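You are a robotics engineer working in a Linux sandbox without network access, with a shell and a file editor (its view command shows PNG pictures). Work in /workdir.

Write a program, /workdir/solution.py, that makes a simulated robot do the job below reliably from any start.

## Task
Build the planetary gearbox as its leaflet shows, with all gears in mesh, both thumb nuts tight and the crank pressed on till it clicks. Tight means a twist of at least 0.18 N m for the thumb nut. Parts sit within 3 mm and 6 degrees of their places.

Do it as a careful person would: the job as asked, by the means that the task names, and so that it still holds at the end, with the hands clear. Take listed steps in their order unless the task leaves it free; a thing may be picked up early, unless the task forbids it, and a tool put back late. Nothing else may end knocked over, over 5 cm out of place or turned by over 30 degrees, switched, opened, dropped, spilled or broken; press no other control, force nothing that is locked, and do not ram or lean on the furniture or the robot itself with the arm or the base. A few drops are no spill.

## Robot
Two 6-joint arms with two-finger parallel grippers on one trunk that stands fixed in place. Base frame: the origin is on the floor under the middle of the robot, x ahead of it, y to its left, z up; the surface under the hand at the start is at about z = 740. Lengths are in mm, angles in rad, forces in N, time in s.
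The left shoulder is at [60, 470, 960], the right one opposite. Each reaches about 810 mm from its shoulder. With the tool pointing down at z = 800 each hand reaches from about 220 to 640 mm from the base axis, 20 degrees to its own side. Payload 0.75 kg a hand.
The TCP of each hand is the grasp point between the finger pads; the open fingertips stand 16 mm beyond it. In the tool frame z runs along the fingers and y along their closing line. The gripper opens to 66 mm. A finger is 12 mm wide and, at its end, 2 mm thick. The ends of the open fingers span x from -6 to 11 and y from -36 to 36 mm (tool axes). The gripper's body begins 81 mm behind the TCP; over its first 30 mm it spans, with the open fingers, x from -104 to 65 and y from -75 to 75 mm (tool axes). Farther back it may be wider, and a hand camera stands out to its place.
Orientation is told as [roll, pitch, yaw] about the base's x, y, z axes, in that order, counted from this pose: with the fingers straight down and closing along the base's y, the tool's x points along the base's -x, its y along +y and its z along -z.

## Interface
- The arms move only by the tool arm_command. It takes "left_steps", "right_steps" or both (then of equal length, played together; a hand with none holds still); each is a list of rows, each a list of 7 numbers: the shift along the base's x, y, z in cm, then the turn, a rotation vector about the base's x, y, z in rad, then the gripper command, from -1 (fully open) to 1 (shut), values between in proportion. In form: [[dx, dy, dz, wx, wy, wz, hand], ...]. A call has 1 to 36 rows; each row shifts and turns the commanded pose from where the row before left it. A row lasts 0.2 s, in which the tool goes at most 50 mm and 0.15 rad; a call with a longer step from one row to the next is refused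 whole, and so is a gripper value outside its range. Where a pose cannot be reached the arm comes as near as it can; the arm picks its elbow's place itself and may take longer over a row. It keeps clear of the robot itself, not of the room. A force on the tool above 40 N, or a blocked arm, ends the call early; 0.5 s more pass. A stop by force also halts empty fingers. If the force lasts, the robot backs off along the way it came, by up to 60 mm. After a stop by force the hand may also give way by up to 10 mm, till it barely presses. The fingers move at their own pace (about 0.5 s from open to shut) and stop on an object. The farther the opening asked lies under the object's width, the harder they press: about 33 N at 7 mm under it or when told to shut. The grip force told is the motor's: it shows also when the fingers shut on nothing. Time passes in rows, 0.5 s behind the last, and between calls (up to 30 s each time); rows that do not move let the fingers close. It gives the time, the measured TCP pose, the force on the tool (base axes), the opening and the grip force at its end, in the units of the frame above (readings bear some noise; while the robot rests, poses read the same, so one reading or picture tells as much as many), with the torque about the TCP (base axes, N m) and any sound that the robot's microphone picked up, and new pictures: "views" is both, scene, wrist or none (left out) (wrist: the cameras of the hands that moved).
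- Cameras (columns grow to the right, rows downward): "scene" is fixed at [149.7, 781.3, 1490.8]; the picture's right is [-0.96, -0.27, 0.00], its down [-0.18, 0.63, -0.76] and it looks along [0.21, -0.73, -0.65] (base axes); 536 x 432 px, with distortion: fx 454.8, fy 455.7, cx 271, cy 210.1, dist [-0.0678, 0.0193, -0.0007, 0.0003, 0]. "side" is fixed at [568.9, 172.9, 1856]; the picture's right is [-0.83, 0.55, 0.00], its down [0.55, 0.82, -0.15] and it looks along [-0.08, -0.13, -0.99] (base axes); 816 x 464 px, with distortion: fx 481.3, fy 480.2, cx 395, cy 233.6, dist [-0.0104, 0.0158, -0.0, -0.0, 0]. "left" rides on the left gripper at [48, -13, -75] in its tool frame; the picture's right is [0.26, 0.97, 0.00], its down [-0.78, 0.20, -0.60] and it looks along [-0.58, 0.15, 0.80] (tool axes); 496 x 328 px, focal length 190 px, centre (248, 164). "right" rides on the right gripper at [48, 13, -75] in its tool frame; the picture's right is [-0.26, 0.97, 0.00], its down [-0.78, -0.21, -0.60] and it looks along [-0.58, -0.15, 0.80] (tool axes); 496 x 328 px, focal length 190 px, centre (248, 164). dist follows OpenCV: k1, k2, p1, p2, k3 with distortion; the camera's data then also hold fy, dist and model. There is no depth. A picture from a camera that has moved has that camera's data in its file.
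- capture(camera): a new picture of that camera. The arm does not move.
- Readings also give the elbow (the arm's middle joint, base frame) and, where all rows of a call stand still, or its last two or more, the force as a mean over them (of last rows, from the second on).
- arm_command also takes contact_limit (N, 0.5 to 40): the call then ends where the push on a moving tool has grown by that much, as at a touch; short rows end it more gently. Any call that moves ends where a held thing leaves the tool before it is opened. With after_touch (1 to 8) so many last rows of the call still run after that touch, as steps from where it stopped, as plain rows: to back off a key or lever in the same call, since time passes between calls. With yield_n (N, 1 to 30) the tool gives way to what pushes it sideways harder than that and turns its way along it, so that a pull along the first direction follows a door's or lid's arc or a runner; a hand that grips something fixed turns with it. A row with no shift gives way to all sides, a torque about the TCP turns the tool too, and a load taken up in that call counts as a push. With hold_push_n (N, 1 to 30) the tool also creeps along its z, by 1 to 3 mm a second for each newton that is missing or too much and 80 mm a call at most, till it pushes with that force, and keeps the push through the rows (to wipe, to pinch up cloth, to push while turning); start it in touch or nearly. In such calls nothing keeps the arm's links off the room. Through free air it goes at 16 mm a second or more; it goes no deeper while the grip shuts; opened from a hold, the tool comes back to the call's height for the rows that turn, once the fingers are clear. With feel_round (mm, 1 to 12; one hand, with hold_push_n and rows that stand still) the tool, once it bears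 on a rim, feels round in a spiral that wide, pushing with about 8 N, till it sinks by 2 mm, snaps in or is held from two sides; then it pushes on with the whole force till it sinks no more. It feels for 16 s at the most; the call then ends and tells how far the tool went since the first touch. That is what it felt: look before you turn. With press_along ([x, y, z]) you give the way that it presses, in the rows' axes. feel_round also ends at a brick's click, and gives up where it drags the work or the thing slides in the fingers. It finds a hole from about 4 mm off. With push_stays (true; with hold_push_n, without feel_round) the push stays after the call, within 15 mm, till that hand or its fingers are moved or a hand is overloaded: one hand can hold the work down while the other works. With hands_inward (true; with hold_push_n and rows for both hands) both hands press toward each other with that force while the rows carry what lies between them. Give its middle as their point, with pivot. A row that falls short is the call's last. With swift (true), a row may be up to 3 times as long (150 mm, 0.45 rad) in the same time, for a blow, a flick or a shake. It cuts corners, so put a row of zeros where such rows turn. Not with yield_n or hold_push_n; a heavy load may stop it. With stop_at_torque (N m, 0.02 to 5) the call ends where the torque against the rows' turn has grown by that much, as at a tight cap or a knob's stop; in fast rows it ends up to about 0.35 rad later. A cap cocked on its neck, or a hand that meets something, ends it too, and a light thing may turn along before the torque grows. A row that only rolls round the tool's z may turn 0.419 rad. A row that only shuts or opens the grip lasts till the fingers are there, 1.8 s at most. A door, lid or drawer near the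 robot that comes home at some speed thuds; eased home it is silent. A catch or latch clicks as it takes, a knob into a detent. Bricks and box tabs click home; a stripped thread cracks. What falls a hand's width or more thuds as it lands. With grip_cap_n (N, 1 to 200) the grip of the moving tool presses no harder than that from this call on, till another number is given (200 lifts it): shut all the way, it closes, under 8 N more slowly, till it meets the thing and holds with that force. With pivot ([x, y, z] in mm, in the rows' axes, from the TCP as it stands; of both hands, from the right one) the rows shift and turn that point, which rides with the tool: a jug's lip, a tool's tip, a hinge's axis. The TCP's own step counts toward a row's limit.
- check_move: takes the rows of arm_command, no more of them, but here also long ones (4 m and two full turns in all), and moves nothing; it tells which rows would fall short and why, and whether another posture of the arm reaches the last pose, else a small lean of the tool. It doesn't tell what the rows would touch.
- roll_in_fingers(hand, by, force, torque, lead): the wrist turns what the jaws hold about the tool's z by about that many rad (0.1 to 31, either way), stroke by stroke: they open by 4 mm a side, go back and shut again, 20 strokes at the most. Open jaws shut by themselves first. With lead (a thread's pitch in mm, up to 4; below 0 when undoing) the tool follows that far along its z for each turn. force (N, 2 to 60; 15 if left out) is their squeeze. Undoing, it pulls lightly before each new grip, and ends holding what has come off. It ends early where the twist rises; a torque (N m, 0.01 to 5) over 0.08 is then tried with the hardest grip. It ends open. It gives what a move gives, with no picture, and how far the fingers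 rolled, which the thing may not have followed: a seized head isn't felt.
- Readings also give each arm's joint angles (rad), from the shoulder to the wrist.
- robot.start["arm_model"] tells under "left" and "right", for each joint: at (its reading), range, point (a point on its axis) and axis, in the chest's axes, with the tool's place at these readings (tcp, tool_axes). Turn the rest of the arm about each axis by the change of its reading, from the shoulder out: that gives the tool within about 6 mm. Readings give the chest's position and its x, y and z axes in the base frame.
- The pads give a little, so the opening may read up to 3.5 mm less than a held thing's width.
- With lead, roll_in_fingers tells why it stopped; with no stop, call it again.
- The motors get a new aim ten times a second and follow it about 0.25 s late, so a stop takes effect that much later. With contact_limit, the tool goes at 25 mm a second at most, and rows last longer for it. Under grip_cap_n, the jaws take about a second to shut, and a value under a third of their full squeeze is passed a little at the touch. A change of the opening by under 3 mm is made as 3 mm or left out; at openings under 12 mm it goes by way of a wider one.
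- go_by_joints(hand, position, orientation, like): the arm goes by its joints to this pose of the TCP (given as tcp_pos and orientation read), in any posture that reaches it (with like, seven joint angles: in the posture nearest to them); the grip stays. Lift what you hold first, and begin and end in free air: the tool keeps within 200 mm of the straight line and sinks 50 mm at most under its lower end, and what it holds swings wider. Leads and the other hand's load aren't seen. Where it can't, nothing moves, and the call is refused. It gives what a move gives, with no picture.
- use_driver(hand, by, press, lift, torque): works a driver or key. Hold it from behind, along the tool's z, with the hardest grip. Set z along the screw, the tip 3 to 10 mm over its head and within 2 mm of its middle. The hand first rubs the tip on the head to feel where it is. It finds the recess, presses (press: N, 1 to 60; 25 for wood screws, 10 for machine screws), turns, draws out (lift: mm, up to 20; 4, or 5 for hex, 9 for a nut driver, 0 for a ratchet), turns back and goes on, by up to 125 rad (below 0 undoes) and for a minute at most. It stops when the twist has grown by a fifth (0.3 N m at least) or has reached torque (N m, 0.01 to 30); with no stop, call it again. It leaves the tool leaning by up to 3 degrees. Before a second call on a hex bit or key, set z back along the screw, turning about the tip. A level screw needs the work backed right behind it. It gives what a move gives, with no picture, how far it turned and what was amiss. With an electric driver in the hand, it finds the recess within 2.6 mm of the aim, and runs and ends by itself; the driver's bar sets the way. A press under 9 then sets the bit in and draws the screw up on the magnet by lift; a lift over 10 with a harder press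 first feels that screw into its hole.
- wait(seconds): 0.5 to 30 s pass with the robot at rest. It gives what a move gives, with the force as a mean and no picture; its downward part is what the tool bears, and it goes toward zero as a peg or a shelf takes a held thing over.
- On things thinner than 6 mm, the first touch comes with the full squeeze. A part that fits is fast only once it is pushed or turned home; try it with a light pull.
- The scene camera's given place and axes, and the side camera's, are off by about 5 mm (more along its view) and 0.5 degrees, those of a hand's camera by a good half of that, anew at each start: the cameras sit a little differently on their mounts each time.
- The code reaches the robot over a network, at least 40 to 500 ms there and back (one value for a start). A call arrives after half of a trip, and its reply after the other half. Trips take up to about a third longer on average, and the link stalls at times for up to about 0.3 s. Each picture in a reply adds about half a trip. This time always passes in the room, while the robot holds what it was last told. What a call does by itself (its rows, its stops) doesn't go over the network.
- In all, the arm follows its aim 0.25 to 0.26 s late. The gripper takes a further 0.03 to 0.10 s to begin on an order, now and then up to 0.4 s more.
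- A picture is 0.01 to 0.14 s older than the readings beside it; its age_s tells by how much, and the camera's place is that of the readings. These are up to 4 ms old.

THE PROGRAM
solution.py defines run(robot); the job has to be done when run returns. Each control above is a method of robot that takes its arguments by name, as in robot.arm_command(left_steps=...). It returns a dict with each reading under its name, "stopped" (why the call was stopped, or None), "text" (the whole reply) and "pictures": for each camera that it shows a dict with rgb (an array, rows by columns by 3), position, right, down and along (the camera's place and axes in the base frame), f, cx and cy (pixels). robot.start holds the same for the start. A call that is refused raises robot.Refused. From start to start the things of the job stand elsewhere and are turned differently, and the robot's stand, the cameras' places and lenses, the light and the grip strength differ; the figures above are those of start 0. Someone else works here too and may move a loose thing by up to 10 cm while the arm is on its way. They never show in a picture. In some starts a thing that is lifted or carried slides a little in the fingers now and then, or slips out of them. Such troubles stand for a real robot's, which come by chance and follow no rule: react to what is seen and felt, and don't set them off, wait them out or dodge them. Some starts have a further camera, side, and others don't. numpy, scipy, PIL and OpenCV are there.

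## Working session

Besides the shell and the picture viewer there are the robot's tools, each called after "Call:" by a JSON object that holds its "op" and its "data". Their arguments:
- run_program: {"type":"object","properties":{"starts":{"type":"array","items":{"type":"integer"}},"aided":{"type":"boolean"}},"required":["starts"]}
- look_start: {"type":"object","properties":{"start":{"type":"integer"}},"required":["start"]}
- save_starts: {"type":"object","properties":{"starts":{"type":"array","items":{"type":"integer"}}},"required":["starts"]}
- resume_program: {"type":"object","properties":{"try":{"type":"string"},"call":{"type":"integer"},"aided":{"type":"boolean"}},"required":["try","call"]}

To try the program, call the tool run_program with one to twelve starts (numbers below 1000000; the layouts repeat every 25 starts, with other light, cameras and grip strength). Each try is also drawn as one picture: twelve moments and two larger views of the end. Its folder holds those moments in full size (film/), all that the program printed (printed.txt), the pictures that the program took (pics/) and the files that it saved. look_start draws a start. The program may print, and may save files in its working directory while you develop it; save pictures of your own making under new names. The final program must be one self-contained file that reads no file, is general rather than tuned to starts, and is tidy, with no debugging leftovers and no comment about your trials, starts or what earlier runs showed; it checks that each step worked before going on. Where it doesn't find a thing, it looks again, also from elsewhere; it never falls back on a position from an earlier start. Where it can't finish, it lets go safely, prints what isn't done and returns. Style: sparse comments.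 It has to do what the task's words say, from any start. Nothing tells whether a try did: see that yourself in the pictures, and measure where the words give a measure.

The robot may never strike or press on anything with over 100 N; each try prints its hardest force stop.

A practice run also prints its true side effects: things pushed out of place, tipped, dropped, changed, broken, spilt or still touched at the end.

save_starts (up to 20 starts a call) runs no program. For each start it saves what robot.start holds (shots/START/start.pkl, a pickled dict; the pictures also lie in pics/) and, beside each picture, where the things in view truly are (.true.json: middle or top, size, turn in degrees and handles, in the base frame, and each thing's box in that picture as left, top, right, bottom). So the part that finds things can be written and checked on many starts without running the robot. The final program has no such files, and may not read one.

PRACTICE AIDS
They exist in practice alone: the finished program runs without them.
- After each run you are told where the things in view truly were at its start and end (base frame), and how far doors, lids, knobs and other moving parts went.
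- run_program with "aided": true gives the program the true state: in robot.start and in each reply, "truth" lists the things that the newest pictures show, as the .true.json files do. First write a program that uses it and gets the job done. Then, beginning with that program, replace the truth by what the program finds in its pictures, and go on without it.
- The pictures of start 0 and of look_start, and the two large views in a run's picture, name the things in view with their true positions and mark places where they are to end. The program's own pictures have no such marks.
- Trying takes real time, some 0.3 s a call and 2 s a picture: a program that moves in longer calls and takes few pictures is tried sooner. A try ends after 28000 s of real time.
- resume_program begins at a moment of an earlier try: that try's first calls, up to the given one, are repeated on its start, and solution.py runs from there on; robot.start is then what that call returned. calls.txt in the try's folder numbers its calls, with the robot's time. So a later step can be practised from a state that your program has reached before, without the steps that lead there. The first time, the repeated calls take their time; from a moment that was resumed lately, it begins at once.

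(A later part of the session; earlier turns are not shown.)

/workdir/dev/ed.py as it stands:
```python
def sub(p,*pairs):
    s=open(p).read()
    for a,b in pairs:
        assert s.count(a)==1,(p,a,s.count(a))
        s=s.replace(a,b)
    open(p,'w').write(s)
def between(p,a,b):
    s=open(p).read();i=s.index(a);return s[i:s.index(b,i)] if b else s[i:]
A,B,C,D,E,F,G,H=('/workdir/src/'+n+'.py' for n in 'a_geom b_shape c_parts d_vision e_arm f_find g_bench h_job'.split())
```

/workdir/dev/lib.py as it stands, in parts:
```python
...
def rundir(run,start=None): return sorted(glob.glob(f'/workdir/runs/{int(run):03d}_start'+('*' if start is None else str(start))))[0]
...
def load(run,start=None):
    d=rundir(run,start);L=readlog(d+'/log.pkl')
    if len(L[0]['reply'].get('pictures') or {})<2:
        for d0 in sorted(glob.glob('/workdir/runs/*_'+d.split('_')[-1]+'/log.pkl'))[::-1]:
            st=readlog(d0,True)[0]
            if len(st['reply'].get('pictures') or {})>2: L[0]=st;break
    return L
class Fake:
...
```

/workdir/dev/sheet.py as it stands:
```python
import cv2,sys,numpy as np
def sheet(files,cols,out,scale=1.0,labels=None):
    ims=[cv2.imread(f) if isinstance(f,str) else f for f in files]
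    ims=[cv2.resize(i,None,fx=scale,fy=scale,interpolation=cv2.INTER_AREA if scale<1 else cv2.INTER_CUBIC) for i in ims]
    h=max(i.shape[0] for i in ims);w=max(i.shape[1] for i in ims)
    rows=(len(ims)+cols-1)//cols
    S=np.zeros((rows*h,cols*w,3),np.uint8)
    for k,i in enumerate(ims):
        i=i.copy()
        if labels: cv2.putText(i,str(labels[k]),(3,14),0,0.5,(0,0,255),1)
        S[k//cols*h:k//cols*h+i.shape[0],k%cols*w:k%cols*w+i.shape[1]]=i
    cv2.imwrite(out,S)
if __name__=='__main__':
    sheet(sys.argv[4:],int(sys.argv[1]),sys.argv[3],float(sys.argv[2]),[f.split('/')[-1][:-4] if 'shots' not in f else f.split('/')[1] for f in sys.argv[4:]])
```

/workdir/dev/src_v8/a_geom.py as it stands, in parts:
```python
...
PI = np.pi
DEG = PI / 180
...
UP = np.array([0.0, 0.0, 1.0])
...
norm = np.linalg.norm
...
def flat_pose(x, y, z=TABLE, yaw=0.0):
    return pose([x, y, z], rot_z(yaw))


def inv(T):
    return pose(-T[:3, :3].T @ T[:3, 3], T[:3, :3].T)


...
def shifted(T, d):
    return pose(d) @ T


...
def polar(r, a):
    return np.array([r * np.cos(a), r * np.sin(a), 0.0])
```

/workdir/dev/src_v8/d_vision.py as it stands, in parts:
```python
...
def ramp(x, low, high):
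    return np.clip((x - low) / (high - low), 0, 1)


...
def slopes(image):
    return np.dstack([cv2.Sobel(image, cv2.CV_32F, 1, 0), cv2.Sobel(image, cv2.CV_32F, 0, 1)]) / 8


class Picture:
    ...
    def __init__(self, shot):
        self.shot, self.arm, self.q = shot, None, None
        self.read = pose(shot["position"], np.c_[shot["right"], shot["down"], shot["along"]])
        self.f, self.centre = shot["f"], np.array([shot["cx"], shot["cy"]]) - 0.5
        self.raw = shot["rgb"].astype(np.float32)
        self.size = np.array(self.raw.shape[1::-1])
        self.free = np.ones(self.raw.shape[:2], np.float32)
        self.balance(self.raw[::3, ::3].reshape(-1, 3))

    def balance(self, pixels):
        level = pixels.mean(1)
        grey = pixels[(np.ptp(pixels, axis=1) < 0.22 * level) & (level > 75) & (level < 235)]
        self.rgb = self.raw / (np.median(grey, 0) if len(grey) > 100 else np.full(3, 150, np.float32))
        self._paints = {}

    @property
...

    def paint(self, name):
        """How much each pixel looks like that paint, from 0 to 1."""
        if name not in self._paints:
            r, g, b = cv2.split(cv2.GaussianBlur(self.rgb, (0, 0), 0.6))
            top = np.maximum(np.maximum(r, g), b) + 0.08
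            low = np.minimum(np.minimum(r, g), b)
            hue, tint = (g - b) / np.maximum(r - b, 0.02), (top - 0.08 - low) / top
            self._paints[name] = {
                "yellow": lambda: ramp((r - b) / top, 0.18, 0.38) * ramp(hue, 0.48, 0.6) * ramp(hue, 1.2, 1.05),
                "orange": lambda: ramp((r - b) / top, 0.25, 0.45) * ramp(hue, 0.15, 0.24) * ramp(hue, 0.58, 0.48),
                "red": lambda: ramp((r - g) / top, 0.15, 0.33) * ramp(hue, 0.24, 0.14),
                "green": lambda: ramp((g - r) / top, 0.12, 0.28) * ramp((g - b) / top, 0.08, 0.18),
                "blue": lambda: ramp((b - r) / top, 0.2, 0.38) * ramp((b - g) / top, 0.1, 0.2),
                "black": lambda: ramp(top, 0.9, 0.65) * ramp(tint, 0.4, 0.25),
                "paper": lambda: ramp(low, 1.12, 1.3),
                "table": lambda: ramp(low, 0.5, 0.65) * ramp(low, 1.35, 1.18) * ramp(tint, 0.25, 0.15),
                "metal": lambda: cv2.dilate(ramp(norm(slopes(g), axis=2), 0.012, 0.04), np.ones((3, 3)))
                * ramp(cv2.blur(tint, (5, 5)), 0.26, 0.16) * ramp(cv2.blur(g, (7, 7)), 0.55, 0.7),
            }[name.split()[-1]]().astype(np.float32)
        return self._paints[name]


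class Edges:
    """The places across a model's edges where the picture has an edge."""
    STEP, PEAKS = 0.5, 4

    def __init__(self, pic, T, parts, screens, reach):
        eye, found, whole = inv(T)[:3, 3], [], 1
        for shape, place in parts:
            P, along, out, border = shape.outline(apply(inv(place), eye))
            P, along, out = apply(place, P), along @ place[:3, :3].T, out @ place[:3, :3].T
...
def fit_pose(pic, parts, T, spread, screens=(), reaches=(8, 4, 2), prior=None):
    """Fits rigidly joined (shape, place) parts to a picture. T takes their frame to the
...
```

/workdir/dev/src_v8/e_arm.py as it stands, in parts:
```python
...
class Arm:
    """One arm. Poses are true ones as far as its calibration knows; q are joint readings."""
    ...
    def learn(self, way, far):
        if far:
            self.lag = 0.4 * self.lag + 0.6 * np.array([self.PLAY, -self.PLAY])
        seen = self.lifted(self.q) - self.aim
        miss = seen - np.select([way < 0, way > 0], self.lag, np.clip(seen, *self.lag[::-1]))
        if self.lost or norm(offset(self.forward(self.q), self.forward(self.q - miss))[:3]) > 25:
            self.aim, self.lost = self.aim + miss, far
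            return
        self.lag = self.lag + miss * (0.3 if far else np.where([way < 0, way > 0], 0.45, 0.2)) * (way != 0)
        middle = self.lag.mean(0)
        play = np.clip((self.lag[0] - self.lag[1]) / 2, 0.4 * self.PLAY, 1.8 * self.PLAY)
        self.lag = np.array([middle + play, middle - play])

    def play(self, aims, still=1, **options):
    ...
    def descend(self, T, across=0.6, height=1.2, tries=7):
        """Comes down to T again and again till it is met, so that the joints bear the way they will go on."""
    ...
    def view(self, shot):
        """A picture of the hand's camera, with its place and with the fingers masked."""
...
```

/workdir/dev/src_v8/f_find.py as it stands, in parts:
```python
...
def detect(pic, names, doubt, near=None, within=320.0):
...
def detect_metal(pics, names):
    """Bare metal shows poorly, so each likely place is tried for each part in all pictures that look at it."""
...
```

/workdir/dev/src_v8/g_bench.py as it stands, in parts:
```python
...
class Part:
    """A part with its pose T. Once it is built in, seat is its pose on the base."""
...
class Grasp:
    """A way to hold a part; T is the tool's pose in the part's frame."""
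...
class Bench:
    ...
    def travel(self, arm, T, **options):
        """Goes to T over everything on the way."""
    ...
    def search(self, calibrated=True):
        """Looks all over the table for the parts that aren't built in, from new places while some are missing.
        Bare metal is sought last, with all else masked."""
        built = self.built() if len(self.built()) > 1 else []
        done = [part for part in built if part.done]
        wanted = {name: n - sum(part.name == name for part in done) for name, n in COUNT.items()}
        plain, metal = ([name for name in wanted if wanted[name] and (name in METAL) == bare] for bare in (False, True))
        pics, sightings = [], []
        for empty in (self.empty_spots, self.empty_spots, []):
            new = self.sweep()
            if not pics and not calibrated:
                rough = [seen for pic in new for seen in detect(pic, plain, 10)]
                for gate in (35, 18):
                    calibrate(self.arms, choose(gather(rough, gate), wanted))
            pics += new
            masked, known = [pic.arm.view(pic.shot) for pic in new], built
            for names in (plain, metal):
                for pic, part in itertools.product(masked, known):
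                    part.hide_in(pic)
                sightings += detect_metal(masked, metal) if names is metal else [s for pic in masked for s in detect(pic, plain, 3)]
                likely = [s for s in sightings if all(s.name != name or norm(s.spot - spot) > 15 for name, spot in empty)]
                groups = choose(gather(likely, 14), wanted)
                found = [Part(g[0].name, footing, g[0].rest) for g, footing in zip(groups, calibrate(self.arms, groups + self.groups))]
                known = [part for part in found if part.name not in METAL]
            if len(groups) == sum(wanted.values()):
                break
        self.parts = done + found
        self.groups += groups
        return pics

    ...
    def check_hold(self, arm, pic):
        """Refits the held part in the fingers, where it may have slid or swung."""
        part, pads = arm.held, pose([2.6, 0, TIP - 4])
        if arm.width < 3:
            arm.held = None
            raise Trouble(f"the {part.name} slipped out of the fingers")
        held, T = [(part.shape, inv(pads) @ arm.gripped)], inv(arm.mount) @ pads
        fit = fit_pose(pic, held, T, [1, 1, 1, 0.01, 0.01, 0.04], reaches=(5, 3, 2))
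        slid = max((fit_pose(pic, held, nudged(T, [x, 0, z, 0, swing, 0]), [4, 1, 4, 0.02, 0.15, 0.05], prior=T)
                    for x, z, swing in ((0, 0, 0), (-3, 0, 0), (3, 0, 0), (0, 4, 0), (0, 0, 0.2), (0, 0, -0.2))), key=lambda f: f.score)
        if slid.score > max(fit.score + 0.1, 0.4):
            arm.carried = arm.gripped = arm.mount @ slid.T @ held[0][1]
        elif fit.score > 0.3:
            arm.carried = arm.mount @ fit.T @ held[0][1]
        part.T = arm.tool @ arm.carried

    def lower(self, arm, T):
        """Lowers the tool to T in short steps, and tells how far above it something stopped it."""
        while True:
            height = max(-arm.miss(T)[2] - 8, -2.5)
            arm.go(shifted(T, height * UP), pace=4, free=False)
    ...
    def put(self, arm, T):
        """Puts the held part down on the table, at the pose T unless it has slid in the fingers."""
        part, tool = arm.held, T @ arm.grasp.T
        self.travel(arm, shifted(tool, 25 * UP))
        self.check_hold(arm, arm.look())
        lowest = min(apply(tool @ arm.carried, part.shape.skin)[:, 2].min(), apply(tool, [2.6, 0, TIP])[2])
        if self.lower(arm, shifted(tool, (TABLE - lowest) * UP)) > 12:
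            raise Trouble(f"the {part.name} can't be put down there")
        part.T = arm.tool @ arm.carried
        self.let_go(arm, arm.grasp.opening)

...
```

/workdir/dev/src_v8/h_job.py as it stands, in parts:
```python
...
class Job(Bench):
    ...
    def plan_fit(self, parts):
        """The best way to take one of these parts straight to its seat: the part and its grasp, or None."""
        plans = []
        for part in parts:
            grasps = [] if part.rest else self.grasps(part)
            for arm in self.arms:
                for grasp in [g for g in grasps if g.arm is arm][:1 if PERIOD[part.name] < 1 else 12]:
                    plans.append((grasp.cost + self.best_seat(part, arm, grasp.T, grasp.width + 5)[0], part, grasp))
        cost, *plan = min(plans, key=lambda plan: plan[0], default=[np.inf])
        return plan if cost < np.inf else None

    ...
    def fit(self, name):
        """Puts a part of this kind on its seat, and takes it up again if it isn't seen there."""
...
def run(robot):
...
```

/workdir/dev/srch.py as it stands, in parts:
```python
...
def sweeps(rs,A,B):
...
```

View /workdir/dev/v/a.png

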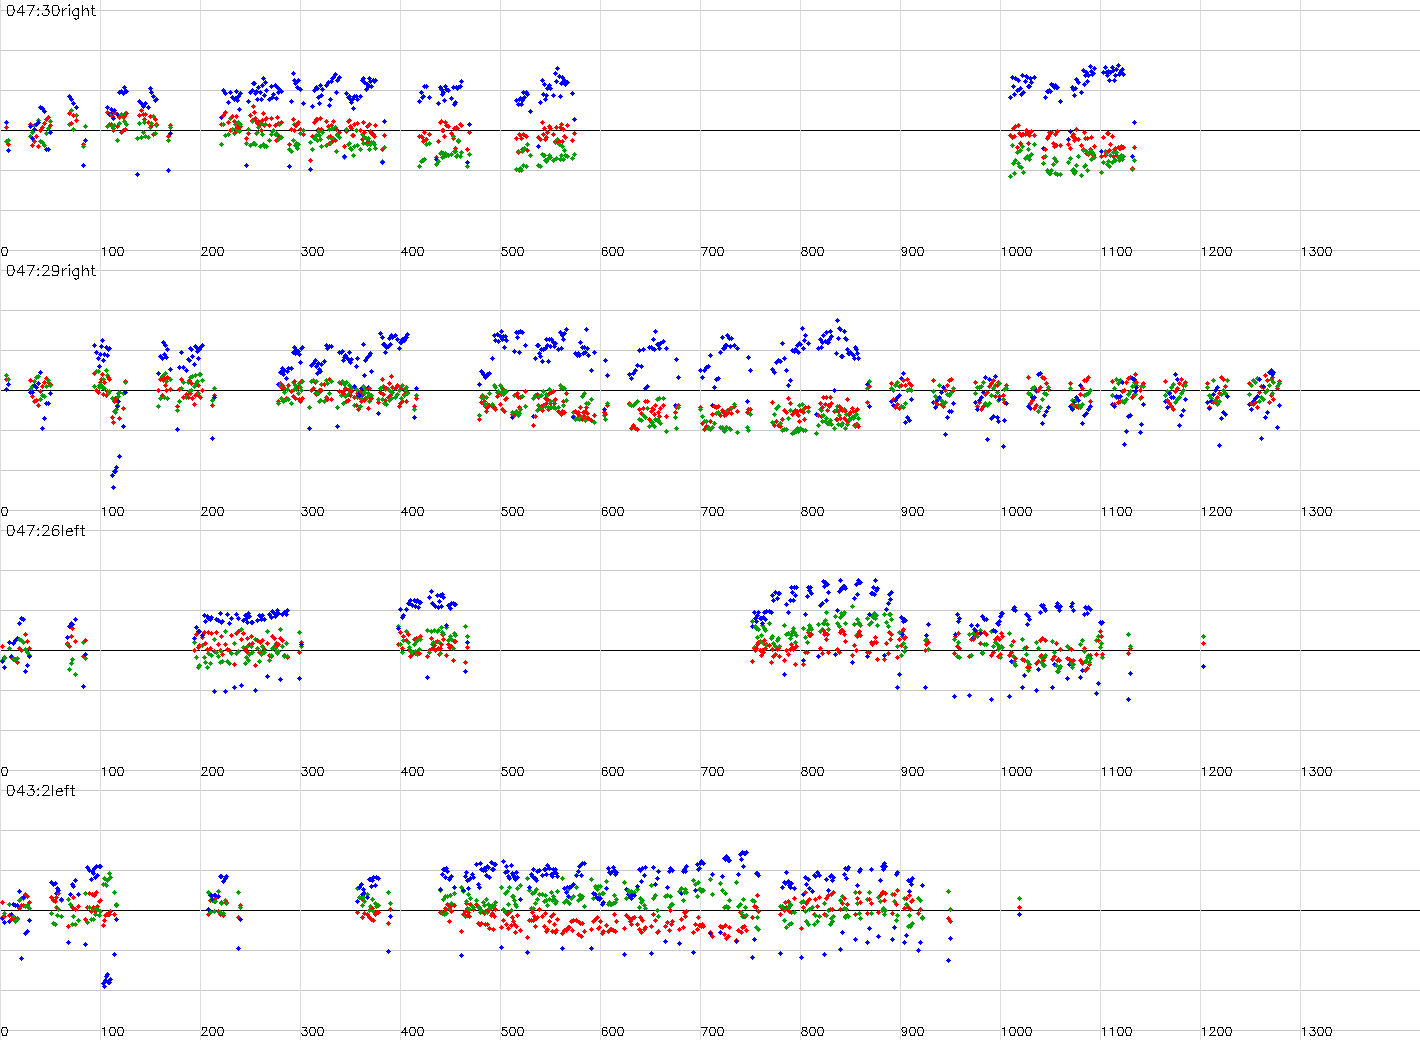

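```bash
cd /workdir && cat > /tmp/e1.py <<'EOF'
exec(open('/workdir/dev/ed.py').read())
sub(E,("""        self.lag = np.array([middle + play, middle - play])
""","""        # A lasting lag is a drift of the robot's aim from the sum of the rows, unless the base weighs on the hand.
        drift = middle * (0 if self.held and self.held.name == "base" else 0.4)
        self.aim, self.lag = self.aim + drift, np.array([middle + play, middle - play]) - drift
"""))
sub(G,("""        self.travel(arm, shifted(tool, 25 * UP))
        self.check_hold""","""        self.travel(arm, shifted(tool, 25 * UP))
        arm.descend(shifted(tool, 25 * UP), 2, 2, tries=4)
        self.check_hold"""),
("""            masked, known = [pic.arm.view(pic.shot) for pic in new], built
""","""            known = built
"""),
("itertools.product(masked, known)","itertools.product(new, known)"),
("detect_metal(masked, metal) if names is metal else [s for pic in masked for s in detect(pic, plain, 3)]","detect_metal(new, metal) if names is metal else [seen for pic in new for seen in detect(pic, plain, 3)]"),
("""            arm.carried = arm.mount @ fit.T @ held[0][1]
""","""            arm.carried = arm.mount @ fit.T @ held[0][1]
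        if part.name == "ring":
            # Only an ear tells whether the ring has slid by a tooth.
            tooth = max((flat_pose(0, 0, 0, a * DEG) for a in (0, -10, 10)), key=lambda turn: fit_pose(
                pic, [(part.shape, turn)], inv(arm.mount) @ arm.carried, [0.2] * 3 + [0.002] * 3, reaches=(2,)).score + 0.01 * (turn[0, 0] == 1))
            arm.carried, arm.gripped = arm.carried @ tooth, arm.gripped @ tooth
"""))
sub(D,("""        self.raw = shot["rgb"].astype(np.float32)
""","""        self.raw = shot["rgb"]
"""),
("""        self.rgb = self.raw / (np.median(grey, 0) if len(grey) > 100 else np.full(3, 150, np.float32))
        self._paints = {}
""","""        self.rgb = self.raw / np.float32(np.median(grey, 0) if len(grey) > 100 else 150)
"""),
(between(D,"    def paint(self, name):","class Edges:"),'''    @functools.lru_cache(8)
    def paint(self, name):
        """How much each pixel looks like that paint, from 0 to 1."""
        r, g, b = cv2.split(cv2.GaussianBlur(self.rgb, (0, 0), 0.6))
        top = np.maximum(np.maximum(r, g), b) + 0.08
        low = np.minimum(np.minimum(r, g), b)
        hue, tint = (g - b) / np.maximum(r - b, 0.02), (top - 0.08 - low) / top
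        return {
            "yellow": lambda: ramp((r - b) / top, 0.18, 0.38) * ramp(hue, 0.48, 0.6) * ramp(hue, 1.2, 1.05),
            "orange": lambda: ramp((r - b) / top, 0.25, 0.45) * ramp(hue, 0.15, 0.24) * ramp(hue, 0.58, 0.48),
            "red": lambda: ramp((r - g) / top, 0.15, 0.33) * ramp(hue, 0.24, 0.14),
            "green": lambda: ramp((g - r) / top, 0.12, 0.28) * ramp((g - b) / top, 0.08, 0.18),
            "blue": lambda: ramp((b - r) / top, 0.2, 0.38) * ramp((b - g) / top, 0.1, 0.2),
            "black": lambda: ramp(top, 0.9, 0.65) * ramp(tint, 0.4, 0.25),
            "paper": lambda: ramp(low, 1.12, 1.3),
            "table": lambda: ramp(low, 0.5, 0.65) * ramp(low, 1.35, 1.18) * ramp(tint, 0.25, 0.15),
            "metal": lambda: cv2.dilate(ramp(norm(slopes(g), axis=2), 0.012, 0.04), np.ones((3, 3)))
            * ramp(cv2.blur(tint, (5, 5)), 0.26, 0.16) * ramp(cv2.blur(g, (7, 7)), 0.55, 0.7),
        }[name.split()[-1]]().astype(np.float32)


'''))
sub(H,("""            grasps = [] if part.rest else self.grasps(part)
""","""            grasps = [] if part.rest else self.grasps(part)
            if part.name == "ring":
                # The camera looks past the fingers to one side, where it then sees one of the ring's ears.
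                grasps = [g for g in grasps if inv(g.T)[1, 3] * g.arm.side < 0]
"""))
EOF
python3 /tmp/e1.py; cat > /tmp/ear.py <<'EOF'
exec(open('/workdir/dev/lib.py').read())
st=pickle.load(open('/workdir/shots/0/start.pkl','rb'))
part=Part('ring',flat_pose(400,0))
for h in ('left','right'):
  arm=Arm(Fake(st),h)
  for flip in (0,PI):
    g=Grasp(arm,part,polar(48.6,1)+5*UP,1+flip,11.5,0);print(h,flip,inv(g.T)[1,3]*arm.side)
import resource;print(resource.getrusage(0).ru_maxrss/1e3)
EOF
python3 /tmp/ear.py
cat > /tmp/prof.py <<'EOF'
exec(open('/workdir/dev/srch.py').read().split("if __name__")[0])
import cProfile,pstats,resource
J,cal=sweeps('043:2',1,49)
cProfile.run('J.search(cal)','/tmp/prof');pstats.Stats('/tmp/prof').sort_stats('cumtime').print_stats(32)
print(len(J.parts),resource.getrusage(0).ru_maxrss/1e3)
EOF
OMP_NUM_THREADS=1 python3 /tmp/prof.py | cut -c1-150 | tail -42
cat > /tmp/who.py <<'EOF'
exec(open('/workdir/dev/lib.py').read())
import collections
for rs in ('047:26','047:30'):
    f=open(rundir(*rs.split(':'))+'/log.pkl','rb');C=collections.Counter()
    while True:
        try: e=pickle.load(f)
        except Exception: break
        if e['kind']=='fit': C[e['who']]+=1
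        if e['kind']=='call': C[e['name']]+=1
    print(C)
EOF
python3 /tmp/who.py; ls -la --time-style=full-iso runs/047_start30/state* | awk '{print $7,$9}' | sort | cut -c1-8,37- | tr '\n' ' '
```

```text
left 0 48.599999999999994
left 3.141592653589793 -48.6
right 0 -48.599999999999994
right 3.141592653589793 48.6
114.152

         14311102 function calls in 82.928 seconds

   Ordered by: cumulative time
   List reduced from 267 to 32 due to restriction <32>

   ncalls  tottime  percall  cumtime  percall filename:lineno(function)
        1    0.000    0.000   82.929   82.929 {built-in method builtins.exec}
        1    0.000    0.000   82.929   82.929 <string>:1(<module>)
        1    0.002    0.002   82.928   82.928 <string>:1156(search)
      260    0.013    0.000   74.337    0.286 <string>:859(detect)
      552    0.046    0.000   42.910    0.078 <string>:847(sight)
     1520    1.221    0.001   42.595    0.028 <string>:425(fit_pose)
      888    1.028    0.001   33.680    0.038 <string>:813(candidates)
       14    0.001    0.000   27.309    1.951 <string>:884(detect_metal)
     3169    0.243    0.000   26.786    0.008 <string>:798(stencil_scores)
     4560    0.704    0.000   26.650    0.006 <string>:362(__init__)
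    12356    0.075    0.000   23.843    0.002 <string>:754(correlate)
    12356   23.685    0.002   23.685    0.002 {filter2D}
     5698    0.748    0.000   21.243    0.004 <string>:758(mean_under)
     4560    1.845    0.000   15.327    0.003 <string>:192(outline)
     4560    2.198    0.000    9.247    0.002 <string>:387(_peaks)
     9120    3.209    0.000    9.011    0.001 <string>:177(blocks_rays)
    28880    1.850    0.000    8.919    0.000 <string>:408(pull)
        4    0.304    0.076    5.889    1.472 <string>:916(calibrate)
   359617    5.852    0.000    5.852    0.000 {method 'reduce' of 'numpy.ufunc' objects}
     1000    0.409    0.000    4.911    0.005 <string>:783(plate_scores)
    47904    0.289    0.000    4.887    0.000 <string>:63(offset)
    11136    3.265    0.000    4.808    0.000 <string>:172(holds)
    23560    0.061    0.000    3.999    0.000 <string>:707(eye)
    23560    0.102    0.000    3.938    0.000 <string>:561(tool_at)
      360    0.175    0.000    3.111    0.009 <string>:742(top_view)
    23560    0.940    0.000    3.104    0.000 <string>:544(forward)
    24591    0.157    0.000    3.053    0.000 <string>:290(sample)
   197777    0.319    0.000    2.986    0.000 <string>:20(rot)
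    47904    0.733    0.000    2.680    0.000 <string>:24(rotvec)


17 202.128
Counter({'score': 1387, 'arm_command': 978, '<genexpr>': 522, 'sight': 324, 'match_gearbox': 322, 'capture': 226, 'check_hold': 87, 'is_seated': 48})
Counter({'match_gearbox': 1186, 'score': 1059, 'arm_command': 922, 'sight': 388, '<genexpr>': 360, 'capture': 212, 'check_hold': 60, 'is_seated': 48})
06:30:05state49.pkl 06:31:01state105.pkl 06:31:31state138.pkl 06:32:00state169.pkl 06:32:57state219.pkl 06:33:27state247.pkl 06:34:12state290.pkl 06:35:07state345.pkl 06:35:55state383.pkl 06:37:12state417.pkl 06:38:55state468.pkl 06:40:39state514.pkl 06:42:18state573.pkl 06:43:04state597.pkl 06:43:38state627.pkl 06:44:09state652.pkl 06:50:56state822.pkl 06:51:43state872.pkl 06:58:54state1008.pkl 07:01:33state1132.pkl 
```

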